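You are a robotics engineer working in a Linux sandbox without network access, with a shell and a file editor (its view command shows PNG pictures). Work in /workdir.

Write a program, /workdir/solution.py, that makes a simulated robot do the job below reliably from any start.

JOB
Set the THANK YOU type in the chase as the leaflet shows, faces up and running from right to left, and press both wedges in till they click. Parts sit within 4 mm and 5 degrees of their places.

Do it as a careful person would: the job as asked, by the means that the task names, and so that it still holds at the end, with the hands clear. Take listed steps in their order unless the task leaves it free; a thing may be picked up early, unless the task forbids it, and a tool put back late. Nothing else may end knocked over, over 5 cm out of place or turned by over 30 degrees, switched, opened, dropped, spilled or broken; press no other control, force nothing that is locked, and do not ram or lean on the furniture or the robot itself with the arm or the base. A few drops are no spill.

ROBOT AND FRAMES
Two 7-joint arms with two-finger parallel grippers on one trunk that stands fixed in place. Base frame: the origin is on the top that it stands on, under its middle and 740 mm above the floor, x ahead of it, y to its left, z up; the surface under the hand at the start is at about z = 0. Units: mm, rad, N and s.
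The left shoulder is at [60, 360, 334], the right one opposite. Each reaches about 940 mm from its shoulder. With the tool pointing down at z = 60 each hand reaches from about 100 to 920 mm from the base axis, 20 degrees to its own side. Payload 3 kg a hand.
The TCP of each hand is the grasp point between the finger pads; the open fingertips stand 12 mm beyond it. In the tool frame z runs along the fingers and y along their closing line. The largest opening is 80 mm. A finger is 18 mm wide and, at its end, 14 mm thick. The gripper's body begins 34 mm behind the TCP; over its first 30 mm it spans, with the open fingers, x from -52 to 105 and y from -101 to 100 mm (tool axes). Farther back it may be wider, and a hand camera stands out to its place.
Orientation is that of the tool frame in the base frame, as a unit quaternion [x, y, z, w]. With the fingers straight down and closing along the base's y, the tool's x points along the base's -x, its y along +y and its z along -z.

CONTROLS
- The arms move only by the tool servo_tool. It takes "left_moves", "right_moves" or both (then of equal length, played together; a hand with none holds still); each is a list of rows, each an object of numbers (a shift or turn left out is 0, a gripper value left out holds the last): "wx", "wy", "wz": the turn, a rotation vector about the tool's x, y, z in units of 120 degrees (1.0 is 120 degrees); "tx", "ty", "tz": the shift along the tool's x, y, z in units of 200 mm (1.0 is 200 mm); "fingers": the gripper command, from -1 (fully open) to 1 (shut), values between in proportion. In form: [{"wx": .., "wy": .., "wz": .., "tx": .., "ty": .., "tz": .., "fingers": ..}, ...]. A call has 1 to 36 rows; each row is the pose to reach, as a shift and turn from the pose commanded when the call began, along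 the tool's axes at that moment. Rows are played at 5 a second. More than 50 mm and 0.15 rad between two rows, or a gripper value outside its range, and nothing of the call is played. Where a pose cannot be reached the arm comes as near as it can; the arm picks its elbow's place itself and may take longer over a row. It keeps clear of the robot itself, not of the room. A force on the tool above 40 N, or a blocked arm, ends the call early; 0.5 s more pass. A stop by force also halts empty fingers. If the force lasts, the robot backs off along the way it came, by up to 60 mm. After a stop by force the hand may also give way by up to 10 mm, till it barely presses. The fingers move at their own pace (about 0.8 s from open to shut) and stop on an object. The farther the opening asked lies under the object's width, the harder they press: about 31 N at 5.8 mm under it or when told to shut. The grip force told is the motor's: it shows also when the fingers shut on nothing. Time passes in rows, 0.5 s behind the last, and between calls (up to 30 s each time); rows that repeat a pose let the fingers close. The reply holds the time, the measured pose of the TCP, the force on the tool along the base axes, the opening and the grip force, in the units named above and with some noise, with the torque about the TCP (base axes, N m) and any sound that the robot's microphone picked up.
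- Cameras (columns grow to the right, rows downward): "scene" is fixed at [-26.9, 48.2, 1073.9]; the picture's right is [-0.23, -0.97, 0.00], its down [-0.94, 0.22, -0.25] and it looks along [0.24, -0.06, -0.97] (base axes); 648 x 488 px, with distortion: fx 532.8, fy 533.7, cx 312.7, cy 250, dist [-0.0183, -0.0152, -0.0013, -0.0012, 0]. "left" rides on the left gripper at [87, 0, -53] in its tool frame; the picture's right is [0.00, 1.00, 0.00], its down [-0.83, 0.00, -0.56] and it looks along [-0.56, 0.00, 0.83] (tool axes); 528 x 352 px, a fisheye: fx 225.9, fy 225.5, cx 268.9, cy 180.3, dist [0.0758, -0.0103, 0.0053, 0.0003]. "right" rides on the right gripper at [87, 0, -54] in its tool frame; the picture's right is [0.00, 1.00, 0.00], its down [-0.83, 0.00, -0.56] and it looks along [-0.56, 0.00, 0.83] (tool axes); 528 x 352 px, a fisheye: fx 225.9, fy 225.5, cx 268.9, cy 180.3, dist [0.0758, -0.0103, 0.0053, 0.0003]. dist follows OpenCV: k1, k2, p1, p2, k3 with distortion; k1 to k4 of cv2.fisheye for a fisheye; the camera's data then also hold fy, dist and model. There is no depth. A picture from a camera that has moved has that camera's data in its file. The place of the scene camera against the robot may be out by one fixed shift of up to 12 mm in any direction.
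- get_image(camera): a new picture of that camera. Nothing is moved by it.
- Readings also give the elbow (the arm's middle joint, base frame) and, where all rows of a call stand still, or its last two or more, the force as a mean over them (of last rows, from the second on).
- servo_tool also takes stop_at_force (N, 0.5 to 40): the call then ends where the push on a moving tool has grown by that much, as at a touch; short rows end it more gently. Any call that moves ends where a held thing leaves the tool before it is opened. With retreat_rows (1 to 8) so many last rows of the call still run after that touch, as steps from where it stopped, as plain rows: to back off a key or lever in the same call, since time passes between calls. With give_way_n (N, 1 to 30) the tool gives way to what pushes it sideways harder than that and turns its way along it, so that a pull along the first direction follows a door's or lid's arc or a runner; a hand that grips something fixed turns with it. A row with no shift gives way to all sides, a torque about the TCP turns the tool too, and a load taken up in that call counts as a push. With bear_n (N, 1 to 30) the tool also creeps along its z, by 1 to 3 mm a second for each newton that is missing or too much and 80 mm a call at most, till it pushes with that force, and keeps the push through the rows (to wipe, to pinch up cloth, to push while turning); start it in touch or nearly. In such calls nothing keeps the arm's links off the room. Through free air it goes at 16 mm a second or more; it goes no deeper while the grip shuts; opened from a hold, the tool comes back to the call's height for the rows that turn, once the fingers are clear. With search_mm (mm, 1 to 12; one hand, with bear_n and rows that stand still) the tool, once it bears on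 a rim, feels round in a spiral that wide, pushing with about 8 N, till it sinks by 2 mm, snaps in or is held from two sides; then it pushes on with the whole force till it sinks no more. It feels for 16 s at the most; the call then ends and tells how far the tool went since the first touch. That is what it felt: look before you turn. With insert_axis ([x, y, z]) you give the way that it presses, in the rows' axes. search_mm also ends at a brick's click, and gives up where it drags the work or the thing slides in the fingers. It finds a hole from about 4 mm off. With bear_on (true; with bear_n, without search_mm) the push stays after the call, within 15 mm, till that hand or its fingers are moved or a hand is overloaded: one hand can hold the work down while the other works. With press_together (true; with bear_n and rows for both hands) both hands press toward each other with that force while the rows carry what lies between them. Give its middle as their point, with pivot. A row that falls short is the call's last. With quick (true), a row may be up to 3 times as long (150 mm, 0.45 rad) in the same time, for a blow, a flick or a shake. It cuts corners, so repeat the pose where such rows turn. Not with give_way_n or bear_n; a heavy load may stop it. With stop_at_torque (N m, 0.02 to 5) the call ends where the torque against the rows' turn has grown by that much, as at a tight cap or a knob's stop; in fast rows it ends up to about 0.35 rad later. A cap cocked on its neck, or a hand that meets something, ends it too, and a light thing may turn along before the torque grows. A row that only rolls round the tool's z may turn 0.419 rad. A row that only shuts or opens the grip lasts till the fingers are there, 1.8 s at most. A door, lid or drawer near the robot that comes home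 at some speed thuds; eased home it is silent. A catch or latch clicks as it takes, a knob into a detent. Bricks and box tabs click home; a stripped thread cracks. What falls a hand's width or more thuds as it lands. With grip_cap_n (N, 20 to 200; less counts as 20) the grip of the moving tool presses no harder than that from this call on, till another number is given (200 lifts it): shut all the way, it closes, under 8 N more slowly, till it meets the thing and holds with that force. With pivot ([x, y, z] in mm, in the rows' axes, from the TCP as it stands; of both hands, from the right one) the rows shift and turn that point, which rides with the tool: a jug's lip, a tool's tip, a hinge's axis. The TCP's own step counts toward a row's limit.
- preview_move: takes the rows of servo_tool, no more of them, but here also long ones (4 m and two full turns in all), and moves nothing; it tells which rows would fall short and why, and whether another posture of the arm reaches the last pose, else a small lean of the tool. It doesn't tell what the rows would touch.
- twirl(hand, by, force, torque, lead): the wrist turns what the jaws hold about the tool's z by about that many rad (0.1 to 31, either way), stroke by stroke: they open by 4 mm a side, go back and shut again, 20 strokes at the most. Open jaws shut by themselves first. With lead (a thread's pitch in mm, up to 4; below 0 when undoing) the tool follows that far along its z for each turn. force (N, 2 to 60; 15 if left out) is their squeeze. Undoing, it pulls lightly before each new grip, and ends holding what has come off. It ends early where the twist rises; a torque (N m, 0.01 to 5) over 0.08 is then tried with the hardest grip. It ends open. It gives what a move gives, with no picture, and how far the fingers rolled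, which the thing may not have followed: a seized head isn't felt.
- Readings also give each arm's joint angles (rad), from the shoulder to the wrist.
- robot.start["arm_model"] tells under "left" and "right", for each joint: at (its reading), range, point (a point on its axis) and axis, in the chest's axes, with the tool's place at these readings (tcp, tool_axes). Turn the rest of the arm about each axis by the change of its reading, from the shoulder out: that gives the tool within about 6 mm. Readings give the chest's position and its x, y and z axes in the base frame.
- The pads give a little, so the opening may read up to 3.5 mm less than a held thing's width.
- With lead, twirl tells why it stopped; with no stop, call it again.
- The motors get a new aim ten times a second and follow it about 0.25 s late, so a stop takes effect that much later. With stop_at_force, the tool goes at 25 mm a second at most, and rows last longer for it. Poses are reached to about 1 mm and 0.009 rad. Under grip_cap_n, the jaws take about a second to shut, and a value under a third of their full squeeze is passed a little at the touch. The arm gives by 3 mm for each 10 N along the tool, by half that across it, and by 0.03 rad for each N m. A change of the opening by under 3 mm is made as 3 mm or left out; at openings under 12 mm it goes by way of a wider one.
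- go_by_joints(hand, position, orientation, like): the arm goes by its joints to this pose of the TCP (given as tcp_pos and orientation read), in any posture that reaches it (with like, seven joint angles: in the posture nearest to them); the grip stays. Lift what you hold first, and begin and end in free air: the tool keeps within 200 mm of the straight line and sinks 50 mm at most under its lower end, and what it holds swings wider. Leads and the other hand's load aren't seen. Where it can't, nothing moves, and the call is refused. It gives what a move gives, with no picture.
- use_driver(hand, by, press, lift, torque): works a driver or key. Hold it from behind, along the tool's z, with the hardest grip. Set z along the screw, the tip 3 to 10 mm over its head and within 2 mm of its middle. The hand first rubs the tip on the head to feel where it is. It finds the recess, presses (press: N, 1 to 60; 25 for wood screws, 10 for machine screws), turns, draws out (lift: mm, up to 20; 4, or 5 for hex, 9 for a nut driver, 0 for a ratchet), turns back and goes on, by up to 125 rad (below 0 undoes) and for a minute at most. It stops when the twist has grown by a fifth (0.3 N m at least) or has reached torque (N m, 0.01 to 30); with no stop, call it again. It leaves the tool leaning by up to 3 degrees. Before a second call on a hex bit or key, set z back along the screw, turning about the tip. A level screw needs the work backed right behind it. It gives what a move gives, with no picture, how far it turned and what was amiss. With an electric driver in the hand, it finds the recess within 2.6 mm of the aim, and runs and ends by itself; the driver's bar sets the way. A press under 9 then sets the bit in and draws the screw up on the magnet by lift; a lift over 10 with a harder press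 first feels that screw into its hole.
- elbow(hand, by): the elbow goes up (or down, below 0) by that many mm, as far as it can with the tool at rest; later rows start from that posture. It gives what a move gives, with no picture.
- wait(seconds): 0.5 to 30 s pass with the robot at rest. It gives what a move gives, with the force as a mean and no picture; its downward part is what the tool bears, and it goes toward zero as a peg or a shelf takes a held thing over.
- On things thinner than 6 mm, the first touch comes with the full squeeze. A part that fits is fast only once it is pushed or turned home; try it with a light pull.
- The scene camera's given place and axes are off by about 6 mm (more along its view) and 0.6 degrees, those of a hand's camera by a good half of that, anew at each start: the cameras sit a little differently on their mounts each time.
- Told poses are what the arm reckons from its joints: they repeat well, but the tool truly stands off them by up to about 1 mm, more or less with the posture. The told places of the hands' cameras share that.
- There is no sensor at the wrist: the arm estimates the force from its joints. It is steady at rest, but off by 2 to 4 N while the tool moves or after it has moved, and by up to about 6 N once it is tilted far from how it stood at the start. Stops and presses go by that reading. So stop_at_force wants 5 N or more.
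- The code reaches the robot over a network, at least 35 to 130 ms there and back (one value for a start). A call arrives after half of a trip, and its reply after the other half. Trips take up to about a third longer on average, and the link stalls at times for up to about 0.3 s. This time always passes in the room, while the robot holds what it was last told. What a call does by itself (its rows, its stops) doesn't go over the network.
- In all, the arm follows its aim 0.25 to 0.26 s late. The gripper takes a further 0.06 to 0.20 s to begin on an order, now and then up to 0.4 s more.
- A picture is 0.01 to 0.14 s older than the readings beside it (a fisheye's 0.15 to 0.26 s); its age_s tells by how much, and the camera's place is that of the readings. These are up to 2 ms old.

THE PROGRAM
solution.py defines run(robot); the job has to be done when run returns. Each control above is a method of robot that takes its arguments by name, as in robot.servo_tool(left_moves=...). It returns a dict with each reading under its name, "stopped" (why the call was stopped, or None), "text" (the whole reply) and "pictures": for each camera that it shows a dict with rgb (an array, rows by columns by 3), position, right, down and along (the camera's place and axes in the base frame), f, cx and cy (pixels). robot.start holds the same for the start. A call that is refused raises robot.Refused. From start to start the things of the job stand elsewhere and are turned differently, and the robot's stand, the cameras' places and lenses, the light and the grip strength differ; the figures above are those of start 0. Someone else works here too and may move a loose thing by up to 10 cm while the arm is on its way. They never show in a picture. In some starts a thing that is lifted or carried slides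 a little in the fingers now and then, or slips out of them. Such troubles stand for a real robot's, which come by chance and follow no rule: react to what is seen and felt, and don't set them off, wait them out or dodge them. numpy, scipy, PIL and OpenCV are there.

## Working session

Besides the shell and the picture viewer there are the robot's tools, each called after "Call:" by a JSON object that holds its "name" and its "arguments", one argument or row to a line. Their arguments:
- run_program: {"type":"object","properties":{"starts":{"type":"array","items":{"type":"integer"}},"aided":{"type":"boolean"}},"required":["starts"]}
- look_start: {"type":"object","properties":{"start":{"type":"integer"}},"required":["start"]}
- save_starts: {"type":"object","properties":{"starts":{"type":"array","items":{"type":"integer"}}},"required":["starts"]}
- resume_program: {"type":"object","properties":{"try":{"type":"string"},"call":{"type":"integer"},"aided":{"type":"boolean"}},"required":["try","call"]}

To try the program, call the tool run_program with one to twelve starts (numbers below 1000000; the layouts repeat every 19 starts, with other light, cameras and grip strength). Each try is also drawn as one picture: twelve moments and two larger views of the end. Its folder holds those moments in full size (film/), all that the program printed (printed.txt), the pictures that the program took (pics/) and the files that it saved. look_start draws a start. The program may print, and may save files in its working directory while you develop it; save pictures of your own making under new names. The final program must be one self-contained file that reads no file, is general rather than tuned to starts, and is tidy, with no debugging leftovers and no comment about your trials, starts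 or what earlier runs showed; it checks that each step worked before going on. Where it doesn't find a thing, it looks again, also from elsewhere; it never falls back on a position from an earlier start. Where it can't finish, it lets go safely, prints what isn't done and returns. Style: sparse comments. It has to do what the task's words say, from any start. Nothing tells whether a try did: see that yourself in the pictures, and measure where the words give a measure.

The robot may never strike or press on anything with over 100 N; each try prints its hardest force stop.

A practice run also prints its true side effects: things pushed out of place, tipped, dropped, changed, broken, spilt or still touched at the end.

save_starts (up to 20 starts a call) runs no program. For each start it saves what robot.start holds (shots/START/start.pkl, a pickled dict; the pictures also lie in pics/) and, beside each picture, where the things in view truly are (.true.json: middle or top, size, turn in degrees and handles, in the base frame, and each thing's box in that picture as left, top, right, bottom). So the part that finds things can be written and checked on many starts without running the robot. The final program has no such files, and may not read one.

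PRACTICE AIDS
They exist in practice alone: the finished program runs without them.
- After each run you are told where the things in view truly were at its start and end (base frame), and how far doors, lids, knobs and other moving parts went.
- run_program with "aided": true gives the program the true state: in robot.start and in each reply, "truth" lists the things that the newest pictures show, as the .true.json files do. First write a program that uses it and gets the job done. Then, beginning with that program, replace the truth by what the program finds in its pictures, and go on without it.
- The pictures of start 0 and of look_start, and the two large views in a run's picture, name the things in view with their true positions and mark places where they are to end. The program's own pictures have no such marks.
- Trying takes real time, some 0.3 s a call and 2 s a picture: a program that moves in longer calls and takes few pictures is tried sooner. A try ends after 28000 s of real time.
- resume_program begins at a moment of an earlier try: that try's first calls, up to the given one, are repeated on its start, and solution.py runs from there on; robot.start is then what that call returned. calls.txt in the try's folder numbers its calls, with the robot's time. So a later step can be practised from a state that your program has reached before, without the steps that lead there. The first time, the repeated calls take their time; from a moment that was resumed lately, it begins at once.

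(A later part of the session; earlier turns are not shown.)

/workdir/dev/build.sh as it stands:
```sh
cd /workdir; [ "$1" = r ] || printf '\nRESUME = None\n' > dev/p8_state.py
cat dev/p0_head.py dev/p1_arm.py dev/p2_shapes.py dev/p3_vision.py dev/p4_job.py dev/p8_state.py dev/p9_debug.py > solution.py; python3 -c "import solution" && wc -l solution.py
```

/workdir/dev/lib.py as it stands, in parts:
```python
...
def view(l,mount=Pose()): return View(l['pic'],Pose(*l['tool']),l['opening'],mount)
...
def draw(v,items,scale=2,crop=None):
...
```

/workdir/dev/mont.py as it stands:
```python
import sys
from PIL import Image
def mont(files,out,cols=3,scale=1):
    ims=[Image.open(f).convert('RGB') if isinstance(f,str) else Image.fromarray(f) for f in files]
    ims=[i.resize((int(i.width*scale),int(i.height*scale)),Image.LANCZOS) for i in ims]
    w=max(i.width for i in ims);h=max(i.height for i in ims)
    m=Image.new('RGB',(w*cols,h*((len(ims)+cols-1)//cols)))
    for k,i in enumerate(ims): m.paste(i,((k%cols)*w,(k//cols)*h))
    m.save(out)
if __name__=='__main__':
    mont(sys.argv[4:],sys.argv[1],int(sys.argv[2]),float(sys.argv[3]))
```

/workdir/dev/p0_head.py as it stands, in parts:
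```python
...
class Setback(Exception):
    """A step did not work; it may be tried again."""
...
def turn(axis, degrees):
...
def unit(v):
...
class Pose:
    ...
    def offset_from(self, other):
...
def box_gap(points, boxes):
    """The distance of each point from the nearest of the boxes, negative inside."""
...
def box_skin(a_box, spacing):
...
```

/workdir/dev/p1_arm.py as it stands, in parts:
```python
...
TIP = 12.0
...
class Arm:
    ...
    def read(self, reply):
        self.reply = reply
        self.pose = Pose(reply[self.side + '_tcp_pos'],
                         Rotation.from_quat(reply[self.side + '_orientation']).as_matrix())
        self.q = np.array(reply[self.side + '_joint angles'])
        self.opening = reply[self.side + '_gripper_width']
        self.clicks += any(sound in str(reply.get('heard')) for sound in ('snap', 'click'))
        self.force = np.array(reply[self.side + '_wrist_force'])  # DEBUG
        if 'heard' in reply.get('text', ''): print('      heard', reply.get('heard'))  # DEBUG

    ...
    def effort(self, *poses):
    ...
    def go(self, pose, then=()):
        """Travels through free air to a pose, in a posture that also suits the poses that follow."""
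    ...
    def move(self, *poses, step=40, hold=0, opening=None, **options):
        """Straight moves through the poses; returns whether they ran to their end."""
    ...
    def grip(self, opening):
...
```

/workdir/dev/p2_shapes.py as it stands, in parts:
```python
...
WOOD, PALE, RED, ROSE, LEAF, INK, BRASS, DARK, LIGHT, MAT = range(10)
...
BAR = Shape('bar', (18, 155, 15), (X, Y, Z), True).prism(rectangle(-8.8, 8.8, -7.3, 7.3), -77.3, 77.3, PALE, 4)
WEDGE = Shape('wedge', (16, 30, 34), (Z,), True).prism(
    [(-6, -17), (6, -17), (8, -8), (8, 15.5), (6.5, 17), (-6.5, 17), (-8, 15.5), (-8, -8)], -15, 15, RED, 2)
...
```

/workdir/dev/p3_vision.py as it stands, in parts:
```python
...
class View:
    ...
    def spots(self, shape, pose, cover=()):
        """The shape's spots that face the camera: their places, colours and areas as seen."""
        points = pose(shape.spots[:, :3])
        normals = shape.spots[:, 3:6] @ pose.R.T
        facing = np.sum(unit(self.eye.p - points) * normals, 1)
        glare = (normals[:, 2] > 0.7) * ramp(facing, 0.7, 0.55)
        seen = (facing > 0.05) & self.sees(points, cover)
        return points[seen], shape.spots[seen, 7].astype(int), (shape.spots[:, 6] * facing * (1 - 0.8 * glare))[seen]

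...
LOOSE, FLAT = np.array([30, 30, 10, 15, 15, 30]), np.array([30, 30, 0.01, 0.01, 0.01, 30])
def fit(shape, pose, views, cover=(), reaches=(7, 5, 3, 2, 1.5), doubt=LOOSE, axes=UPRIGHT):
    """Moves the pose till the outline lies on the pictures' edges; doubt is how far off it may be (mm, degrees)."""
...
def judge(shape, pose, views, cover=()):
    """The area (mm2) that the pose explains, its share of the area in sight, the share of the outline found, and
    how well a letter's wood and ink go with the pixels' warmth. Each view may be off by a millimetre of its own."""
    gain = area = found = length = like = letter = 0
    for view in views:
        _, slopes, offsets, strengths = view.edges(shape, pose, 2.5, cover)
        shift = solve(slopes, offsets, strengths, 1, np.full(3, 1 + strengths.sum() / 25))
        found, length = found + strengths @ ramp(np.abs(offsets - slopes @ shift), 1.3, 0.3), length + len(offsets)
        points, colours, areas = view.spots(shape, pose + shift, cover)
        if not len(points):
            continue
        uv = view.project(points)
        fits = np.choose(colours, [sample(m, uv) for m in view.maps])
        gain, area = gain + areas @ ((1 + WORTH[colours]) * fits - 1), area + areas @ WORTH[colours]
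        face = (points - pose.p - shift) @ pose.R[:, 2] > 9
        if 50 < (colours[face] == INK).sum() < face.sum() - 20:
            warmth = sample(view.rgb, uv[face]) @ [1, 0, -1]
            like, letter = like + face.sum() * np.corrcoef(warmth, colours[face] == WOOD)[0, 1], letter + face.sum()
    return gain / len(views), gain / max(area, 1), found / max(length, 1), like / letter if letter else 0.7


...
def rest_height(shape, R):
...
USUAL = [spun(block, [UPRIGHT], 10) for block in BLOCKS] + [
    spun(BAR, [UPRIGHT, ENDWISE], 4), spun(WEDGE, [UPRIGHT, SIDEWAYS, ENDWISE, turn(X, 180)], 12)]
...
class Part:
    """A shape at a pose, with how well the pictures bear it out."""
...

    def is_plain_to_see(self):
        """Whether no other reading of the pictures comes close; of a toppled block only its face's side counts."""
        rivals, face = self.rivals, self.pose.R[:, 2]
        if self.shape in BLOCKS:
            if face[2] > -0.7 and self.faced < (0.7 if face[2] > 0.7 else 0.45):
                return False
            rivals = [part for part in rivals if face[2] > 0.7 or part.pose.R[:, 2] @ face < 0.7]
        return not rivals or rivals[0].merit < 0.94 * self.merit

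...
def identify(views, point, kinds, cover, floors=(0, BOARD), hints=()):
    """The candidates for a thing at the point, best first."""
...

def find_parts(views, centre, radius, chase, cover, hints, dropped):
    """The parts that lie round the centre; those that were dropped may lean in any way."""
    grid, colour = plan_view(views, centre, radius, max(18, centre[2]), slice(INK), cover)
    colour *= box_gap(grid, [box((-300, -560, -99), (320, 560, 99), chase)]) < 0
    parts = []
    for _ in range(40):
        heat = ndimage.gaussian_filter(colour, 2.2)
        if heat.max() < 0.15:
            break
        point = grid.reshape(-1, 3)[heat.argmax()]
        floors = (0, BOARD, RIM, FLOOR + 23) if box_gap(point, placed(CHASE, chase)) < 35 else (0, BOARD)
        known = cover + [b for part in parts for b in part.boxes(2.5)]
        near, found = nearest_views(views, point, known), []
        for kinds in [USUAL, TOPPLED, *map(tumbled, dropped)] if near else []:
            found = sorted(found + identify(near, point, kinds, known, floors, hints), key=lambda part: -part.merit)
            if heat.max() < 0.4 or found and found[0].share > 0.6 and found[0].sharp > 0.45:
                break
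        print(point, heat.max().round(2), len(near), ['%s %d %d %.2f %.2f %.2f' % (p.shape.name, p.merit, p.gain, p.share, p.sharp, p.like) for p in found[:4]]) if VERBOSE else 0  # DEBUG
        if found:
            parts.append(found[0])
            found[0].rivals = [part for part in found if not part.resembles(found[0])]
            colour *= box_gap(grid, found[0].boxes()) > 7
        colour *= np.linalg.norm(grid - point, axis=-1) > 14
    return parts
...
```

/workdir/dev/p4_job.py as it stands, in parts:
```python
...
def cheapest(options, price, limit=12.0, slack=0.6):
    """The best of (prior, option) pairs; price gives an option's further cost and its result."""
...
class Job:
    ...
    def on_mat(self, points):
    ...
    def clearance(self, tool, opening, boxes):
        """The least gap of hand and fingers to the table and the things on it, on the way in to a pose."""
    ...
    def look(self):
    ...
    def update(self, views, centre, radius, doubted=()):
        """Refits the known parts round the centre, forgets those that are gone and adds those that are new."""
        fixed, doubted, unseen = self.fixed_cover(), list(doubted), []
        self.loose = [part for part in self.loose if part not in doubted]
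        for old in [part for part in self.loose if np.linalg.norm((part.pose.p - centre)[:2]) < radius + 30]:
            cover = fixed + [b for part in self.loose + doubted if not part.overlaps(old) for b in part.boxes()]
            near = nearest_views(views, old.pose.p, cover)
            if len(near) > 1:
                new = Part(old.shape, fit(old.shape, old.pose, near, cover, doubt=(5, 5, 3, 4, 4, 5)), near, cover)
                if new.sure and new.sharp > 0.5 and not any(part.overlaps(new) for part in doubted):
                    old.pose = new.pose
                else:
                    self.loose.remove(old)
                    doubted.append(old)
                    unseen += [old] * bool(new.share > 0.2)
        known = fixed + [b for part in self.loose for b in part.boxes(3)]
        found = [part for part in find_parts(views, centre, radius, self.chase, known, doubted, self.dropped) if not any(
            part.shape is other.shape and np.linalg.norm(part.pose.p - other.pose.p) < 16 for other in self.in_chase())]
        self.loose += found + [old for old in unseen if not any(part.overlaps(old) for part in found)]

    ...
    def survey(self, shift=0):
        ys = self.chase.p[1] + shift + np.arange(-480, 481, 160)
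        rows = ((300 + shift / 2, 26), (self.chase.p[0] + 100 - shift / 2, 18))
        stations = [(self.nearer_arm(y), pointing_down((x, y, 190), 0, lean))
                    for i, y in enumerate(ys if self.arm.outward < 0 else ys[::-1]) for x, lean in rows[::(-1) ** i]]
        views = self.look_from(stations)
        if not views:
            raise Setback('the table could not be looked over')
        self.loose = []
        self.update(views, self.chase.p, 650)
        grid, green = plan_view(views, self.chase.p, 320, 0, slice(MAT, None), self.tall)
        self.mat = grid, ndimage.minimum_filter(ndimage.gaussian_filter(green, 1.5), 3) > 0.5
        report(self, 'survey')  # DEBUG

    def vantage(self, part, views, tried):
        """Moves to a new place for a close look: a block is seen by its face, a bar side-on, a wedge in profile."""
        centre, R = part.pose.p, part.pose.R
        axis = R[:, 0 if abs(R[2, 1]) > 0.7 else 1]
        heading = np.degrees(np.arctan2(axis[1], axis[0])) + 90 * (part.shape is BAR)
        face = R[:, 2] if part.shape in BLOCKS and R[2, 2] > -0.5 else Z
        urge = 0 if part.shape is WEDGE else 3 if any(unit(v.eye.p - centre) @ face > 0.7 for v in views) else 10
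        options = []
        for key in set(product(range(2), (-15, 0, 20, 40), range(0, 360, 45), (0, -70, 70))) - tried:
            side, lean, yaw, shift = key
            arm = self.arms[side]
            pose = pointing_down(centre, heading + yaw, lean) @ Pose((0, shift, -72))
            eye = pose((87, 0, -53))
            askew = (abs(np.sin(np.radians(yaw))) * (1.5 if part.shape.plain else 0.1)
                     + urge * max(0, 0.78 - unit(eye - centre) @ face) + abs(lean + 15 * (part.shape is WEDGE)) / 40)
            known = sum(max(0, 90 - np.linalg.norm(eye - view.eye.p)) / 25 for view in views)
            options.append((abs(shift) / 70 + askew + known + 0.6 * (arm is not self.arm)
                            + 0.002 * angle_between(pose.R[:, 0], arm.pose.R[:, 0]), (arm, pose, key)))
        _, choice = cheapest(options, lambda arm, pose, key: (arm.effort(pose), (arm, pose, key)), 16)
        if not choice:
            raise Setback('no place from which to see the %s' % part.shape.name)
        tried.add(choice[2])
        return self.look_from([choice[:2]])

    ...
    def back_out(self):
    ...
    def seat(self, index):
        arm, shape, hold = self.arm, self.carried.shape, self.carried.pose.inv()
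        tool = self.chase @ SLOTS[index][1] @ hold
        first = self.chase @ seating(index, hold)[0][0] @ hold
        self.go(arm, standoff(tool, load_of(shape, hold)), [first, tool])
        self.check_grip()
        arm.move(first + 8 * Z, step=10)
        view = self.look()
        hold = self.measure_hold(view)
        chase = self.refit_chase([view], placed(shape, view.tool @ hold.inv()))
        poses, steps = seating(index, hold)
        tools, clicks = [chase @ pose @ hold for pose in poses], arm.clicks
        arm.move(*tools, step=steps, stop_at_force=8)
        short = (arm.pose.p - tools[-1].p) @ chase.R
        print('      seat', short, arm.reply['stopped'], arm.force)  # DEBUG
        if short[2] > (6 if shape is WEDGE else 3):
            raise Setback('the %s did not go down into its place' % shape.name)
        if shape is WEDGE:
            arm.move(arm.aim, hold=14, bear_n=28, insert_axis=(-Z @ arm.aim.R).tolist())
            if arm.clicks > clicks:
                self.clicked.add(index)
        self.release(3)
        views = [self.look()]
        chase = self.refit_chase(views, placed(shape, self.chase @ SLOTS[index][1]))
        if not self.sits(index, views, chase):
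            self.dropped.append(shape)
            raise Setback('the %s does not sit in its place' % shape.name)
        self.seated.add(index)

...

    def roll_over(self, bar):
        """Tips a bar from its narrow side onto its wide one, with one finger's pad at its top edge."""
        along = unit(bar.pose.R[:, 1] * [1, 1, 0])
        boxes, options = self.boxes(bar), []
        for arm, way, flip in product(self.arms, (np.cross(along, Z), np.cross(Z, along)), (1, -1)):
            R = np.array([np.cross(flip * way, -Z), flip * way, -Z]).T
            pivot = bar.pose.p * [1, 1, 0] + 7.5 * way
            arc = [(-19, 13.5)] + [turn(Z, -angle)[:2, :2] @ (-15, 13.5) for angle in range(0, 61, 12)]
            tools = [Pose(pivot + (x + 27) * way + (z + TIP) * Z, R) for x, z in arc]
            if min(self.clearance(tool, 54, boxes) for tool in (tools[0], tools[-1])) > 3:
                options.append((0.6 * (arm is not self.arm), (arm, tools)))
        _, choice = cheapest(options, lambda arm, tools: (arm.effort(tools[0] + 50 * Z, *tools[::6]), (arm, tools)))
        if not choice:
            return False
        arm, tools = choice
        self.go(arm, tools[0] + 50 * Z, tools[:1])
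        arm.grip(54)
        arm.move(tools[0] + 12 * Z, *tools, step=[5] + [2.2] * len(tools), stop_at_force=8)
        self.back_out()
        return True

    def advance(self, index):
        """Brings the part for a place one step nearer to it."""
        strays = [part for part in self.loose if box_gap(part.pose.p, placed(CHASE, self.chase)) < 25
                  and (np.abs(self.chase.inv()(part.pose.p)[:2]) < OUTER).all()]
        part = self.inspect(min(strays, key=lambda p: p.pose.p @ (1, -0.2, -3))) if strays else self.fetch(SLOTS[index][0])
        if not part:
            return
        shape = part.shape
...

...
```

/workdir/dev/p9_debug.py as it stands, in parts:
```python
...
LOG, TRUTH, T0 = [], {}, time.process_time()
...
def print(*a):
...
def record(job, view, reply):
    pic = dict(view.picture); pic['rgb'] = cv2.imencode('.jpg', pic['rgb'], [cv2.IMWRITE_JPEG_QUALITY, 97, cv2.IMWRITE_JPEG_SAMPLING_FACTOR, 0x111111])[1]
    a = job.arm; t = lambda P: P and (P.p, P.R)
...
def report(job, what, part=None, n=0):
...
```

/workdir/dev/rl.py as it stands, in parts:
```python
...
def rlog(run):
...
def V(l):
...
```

View /workdir/pics/b.png

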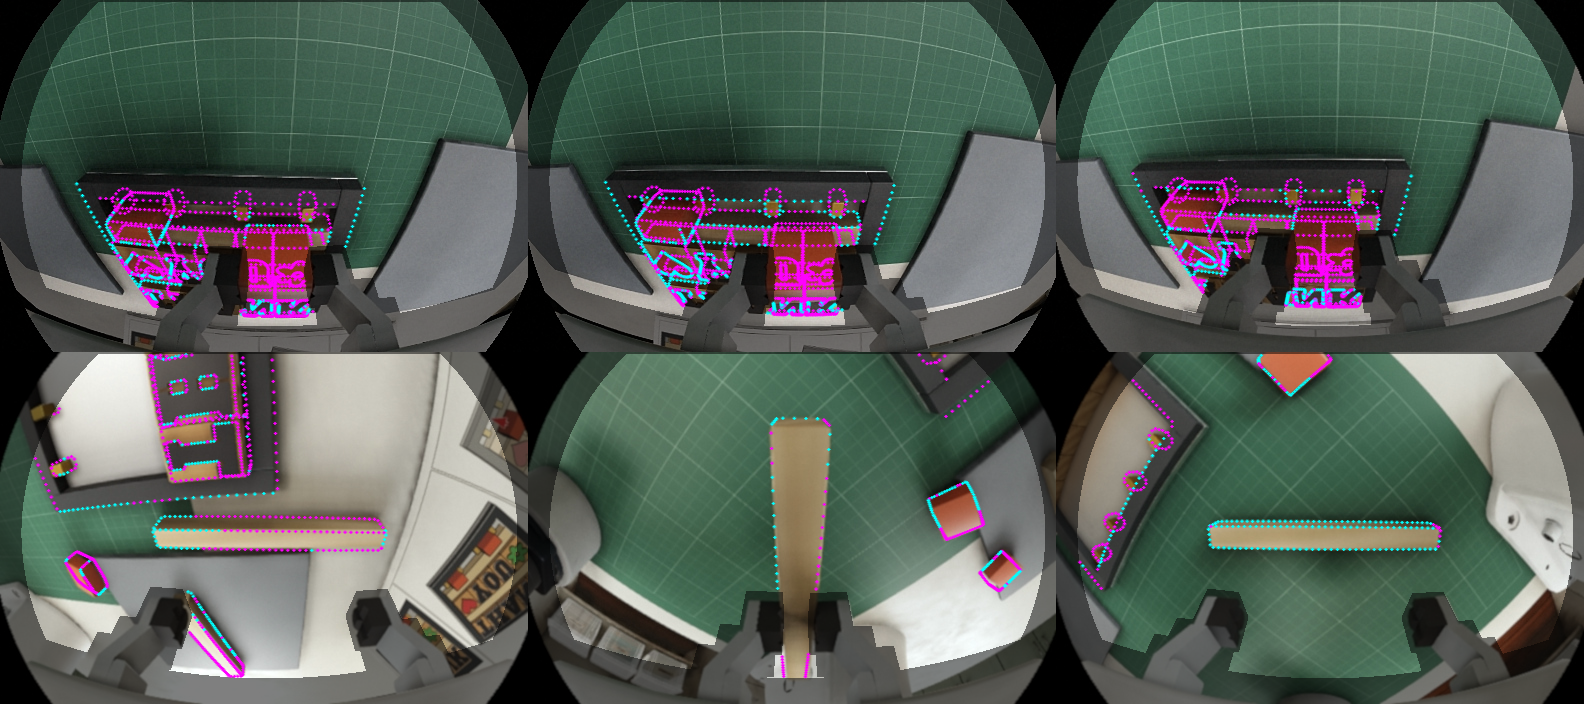

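```bash
cd /workdir; cat > dev/t20.py <<'EOF'
exec(open('dev/rl.py').read())
log=rlog('019_start15'); ims=[]
for a,b in ((118,120),(127,129)):
    vs=[V(x) for x in log[a-1:b]]
    t=[t for t in log[a]['truth'] if 'wedge' in t['name'] and t['centre'][0]<250][0]
    true=Pose(t['centre'],turn(Z,t['yaw']+90))
    p=Part(WEDGE,fit(WEDGE,true,vs[:2],(),(4,3,2,1.5),FLAT),vs[:2]); print('flat',p.pose.offset_from(true),int(p.merit),int(p.gain),'%.2f %.2f'%(p.share,p.sharp))
    for q in identify(vs[:2],true.p,USUAL,[])[:3]: print('   ',q.pose.offset_from(true),int(q.merit),int(q.gain),'%.2f %.2f'%(q.share,q.sharp))
    ims+=[draw(v,[(WEDGE,p.pose)],5,170) for v in vs]
mont(ims[:4],'pics/b.png',4,1)
EOF
python3 dev/t20.py | cut -c1-200
```

```text
flat [ 1.17 -0.41  0.   -0.   -0.    0.99] 497 436 0.95 0.78
    [  1.21   0.54   0.18 -10.96  -0.24   0.61] 590 550 0.96 0.77
    [ 1.2   0.39  0.34 -8.94 -0.33  0.66] 574 520 0.95 0.80
    [ 1.21 -0.76  0.54  7.24 -0.4   1.12] 519 496 0.93 0.75
flat [ 1.52 -0.46 -0.    0.   -0.    1.25] 489 423 0.92 0.79
    [ 1.5   0.54 -0.02 -7.53 -0.03  1.16] 529 489 0.94 0.78
    [ 1.51  0.53 -0.02 -7.41 -0.03  1.23] 525 488 0.94 0.78
    [ 1.52 -0.86  0.24  8.19 -0.51  1.16] 519 494 0.92 0.75
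```

View /workdir/pics/b.png

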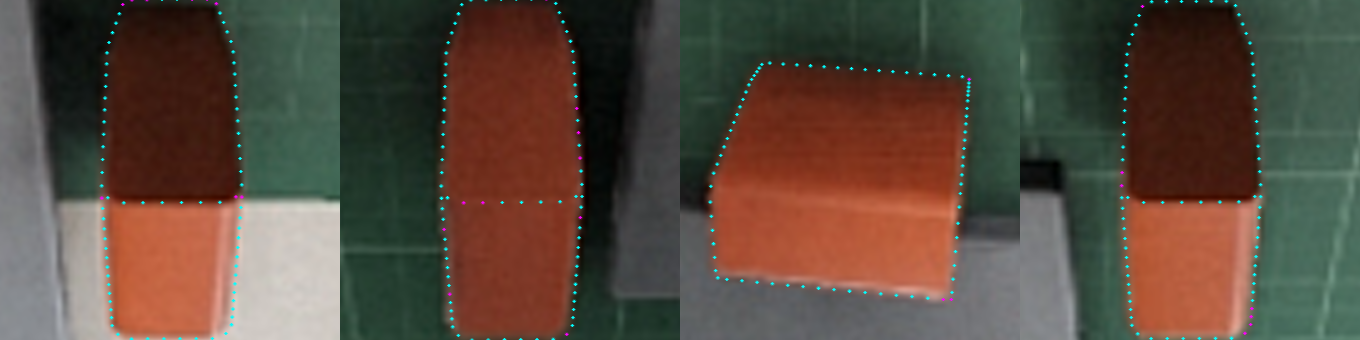

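```bash
cd /workdir; grep -n -i "force\|stop" runs/019_start15/calls.txt | head -3; python3 - <<'EOF'
def rep(a,b):
    global s
    assert s.count(a)==1,a
    s=s.replace(a,b)
s=open('dev/p3_vision.py').read()
rep('''        """The shape's spots that face the camera: their places, colours and areas as seen."""''','''        """The shape's spots that face the camera: their places, colours, areas as seen and how glare may hide them."""''')
rep("(shape.spots[:, 6] * facing * (1 - 0.8 * glare))[seen]","(shape.spots[:, 6] * facing)[seen], glare[seen]")
rep("points, colours, areas = view.spots(shape, pose + shift, cover)","points, colours, areas, glare = view.spots(shape, pose + shift, cover)")
rep("        gain, area = gain + areas @ (","        areas = areas * np.maximum(fits * (colours != INK), 1 - 0.8 * glare)\n        gain, area = gain + areas @ (")
rep("def find_parts(views, centre, radius, chase, cover, hints, dropped):","def find_parts(views, centre, radius, chase, cover, hints, dropped, on_mat):")
rep('''            found = sorted(found + identify(near, point, kinds, known, floors, hints), key=lambda part: -part.merit)
''','''            found += [part for part in identify(near, point, kinds, known, floors, hints) if part.is_borne(on_mat, known)]
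            found.sort(key=lambda part: -part.merit)
''')
rep('''    def is_plain_to_see(self):''','''    def is_borne(self, on_mat, cover):
        """False for a part that would lean or hover over the bare mat."""
        skin = box_skin(self.boxes(4)[0], 10)
        level = np.abs(self.pose.R[2]).max() > 0.999 and self.pose.p[2] < rest_height(self.shape, self.pose.R) + 3
        return level or not on_mat(skin).all() or box_gap(skin, cover).min() < 0

    def is_plain_to_see(self):''')
open('dev/p3_vision.py','w').write(s)

s=open('dev/p4_job.py').read()
rep("        found = [part for part in find_parts(views, centre, radius, self.chase, known, doubted, self.dropped) if not any(\n",
    "        found = find_parts(views, centre, radius, self.chase, known, doubted, self.dropped, self.on_mat)\n        found = [part for part in found if not any(\n")
rep('''        self.loose = []
        self.update(views, self.chase.p, 650)
''','')
rep('''        report(self, 'survey')''','''        self.loose = []
        self.update(views, self.chase.p, 650)
        report(self, 'survey')''')
rep('''            askew = (abs(np.sin(np.radians(yaw))) * (1.5 if part.shape.plain else 0.1)
''','''            askew = (abs(np.sin(np.radians(yaw + 45 * (len(views) == 1 and part.shape is WEDGE)))) * (1.5 if part.shape.plain else 0.1)
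''')
a=s.index("    def roll_over"); b=s.index("    def advance")
s=s[:a]+'''    def roll_over(self, bar):
        """Tips a bar from its narrow side onto its wide one: the fingertips bear on its top, close to the edge."""
        along = unit(bar.pose.R[:, 1] * [1, 1, 0])
        arc = [turn(Z, -angle)[:2, :2] @ (-3.5, 16.8) for angle in range(0, 71, 10)] + [(23, 10)]
        boxes, options = self.boxes(bar), []
        for arm, way, flip in product(self.arms, (np.cross(along, Z), np.cross(Z, along)), (1, -1)):
            R = np.array([flip * way, np.cross(-Z, flip * way), -Z]).T
            edge = bar.pose.p * [1, 1, 0] + 7.5 * way
            tools = [Pose(edge + (x + 9) * way + (z + TIP) * Z, R) for x, z in arc]
            if min(self.clearance(tool, 40, boxes) for tool in (tools[0], tools[-1])) > 3:
                options.append((0.6 * (arm is not self.arm), (arm, tools)))
        _, choice = cheapest(options, lambda arm, tools: (arm.effort(tools[0] + 50 * Z, *tools[::8]), (arm, tools)))
        if not choice:
            return False
        arm, tools = choice
        self.go(arm, tools[0] + 50 * Z, tools[:1])
        views = [self.look()]
        shift = (fit(BAR, bar.pose, views, self.tall + boxes, (5, 3, 2, 1.5), FLAT).p - bar.pose.p) * [1, 1, 0]
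        if judge(BAR, bar.pose + shift, views, self.tall + boxes)[1] < 0.5:
            raise Setback('the bar is not where it was')
        print('      roll', shift)  # DEBUG
        arm.grip(40)
        arm.move(tools[0] + shift + 8 * Z, *[tool + shift for tool in tools], step=[5] + [1.6] * len(tools), stop_at_force=14)
        self.back_out()
        bar.pose = bar.pose + 15 * unit(tools[-1].p - tools[0].p) * [1, 1, 0]
        return True

'''+s[b:]
rep('''        if short[2] > (6 if shape is WEDGE else 3):
            raise Setback('the %s did not go down into its place' % shape.name)
        if shape is WEDGE:
            arm.move(arm.aim, hold=14, bear_n=28, insert_axis=(-Z @ arm.aim.R).tolist())
            if arm.clicks > clicks:
                self.clicked.add(index)
''','''        if shape is WEDGE and short[2] < 12:
            search = {'search_mm': 4} if short[2] > 5 else {}
            arm.move(arm.aim, hold=14, bear_n=28, insert_axis=(-Z @ arm.aim.R).tolist(), **search)
            short = (arm.pose.p - tools[-1].p) @ chase.R
            print('      pressed', short, arm.reply['stopped'], arm.force)  # DEBUG
            if arm.clicks > clicks:
                self.clicked.add(index)
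        if short[2] > 3:
            raise Setback('the %s did not go down into its place' % shape.name)
''')
open('dev/p4_job.py','w').write(s)
s=open('dev/p9_debug.py').read()
rep("    pic = dict(view.picture);","    if len(LOG) > 250: raise SystemError('too long')\n    pic = dict(view.picture);")
open('dev/p9_debug.py','w').write(s)
s=open('dev/p1_arm.py').read()
rep("        if 'heard' in reply","        if 'above' in str(reply.get('stopped')) or np.abs(self.force).max() > 36: print('      FORCE', reply.get('stopped'), self.force)  # DEBUG\n        if 'heard' in reply")
open('dev/p1_arm.py','w').write(s)
EOF
python3 dev/t20.py | cut -c1-200; python3 dev/t17.py | cut -c1-120 | awk '{printf "%s %s %s %s y%s t%s (true %s %s) | ", $1,$2,$3,$4,$6,$8,$10,$11}'; python3 dev/resume.py 019_start6 63; sh dev/build.sh r
```

```text
flat [ 1.17 -0.41  0.   -0.   -0.    0.99] 695 609 0.95 0.78
    [ 1.22 -0.47 -0.06 -0.68 -0.24  0.98] 704 609 0.95 0.79
    [ 1.19 -0.37  0.   -0.   -0.    0.95] 699 610 0.95 0.78
    [ 1.2   0.39  0.34 -8.94 -0.33  0.66] 672 608 0.96 0.80
flat [ 1.52 -0.46 -0.    0.   -0.    1.25] 686 592 0.93 0.79
    [ 1.51 -0.44 -0.    0.   -0.    1.26] 689 592 0.93 0.80
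    [ 1.52 -0.08  0.05  0.92 -0.29  1.19] 663 592 0.93 0.82
    [ 1.5   0.54 -0.02 -7.53 -0.03  1.16] 651 601 0.94 0.78
0 36 2 T y-20 t166 (true -20.0 17) | 0 37 3 K y-20 t18 (true -20.0 17) | 0 38 4 N y159 t162 (true -20.0 17) | 0 44 2 A y48 t90 (true 49.0 90) | 015_start0 (62, 63) NONE y t (true  ) | 0 66 2 K y49 t94 (true 49.0 90) | 0 67 3 A y51 t93 (true 49.0 90) | 2 68 2 K y-165 t104 (true 41.0 171) | 2 69 3 K y41 t170 (true 41.0 171) | 2 70 4 K y41 t171 (true 41.0 171) | 2 74 2 K y43 t90 (true 44.0 90) | 2 75 3 K y51 t94 (true 44.0 90) | 2 76 4 K y44 t90 (true 44.0 90) | 2 78 2 K y45 t90 (true 44.0 90) | 2 89 2 K y-89 t90 (true -90.0 90) | 2 90 3 K y-90 t90 (true -90.0 90) | 2 93 2 K y-89 t90 (true -90.0 90) | 2 103 2 K y-90 t90 (true -90.0 90) | 2 104 3 K y-89 t90 (true -90.0 90) | 2 105 4 K y-89 t90 (true -90.0 90) | 2 122 2 K y-74 t94 (true -69.0 90) | 2 123 3 K y-67 t90 (true -69.0 90) | 2 124 4 K y-68 t90 (true -69.0 90) | runs/019_start6 ['219', '454.1', 's', 'get_image'] [0, 1, 2, 3, 4]
1625 solution.py
```

```bash
cd /workdir; ls; ls dev runs; wc -l dev/p*; cat dev/build.sh
```

```text
dev
pics
runs
shots
solution.py
start0
tr.py
dev:
base0.py
base1.py
base2.py
build.sh
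cal.pkl
data.py
glyph_avg.pkl
glyphs.pkl
he0.npy
kin0.py
lib.py
mont.py
p0_head.py
p1_arm.py
p2_shapes.py
p3_vision.py
p4_job.py
p8_state.py
p9_debug.py
resume.py
rl.py
t1.py
t10.py
t11.py
t12.py
t13.py
t14.py
t15.py
t16.py
t17.py
t18.py
t19.py
t2.py
t20.py
t3.py
t4.py
t5.py
t6.py
t7.py
t8.py
t9.py
vis0.py
x1.py
x2.py
x3.py

runs:
002_start1
003_start0
004_start0
005_start8
006_start0
006_start4
007_start4
008_start4
009_start0
009_start11
010_start11
011_start9
012_start13
012_start14
012_start18
013_start11
013_start12
013_start15
013_start17
013_start2
013_start6
013_start8
014_start0
015_start0
015_start2
016_start0
016_start1
017_start0
018_start0
019_start15
019_start2
019_start6
019_start8
   81 dev/p0_head.py
  232 dev/p1_arm.py
  128 dev/p2_shapes.py
  424 dev/p3_vision.py
  719 dev/p4_job.py
    2 dev/p8_state.py
   39 dev/p9_debug.py
 1625 total
cd /workdir; [ "$1" = r ] || printf '\nRESUME = None\n' > dev/p8_state.py
cat dev/p0_head.py dev/p1_arm.py dev/p2_shapes.py dev/p3_vision.py dev/p4_job.py dev/p8_state.py dev/p9_debug.py > solution.py; python3 -c "import solution" && wc -l solution.py
```

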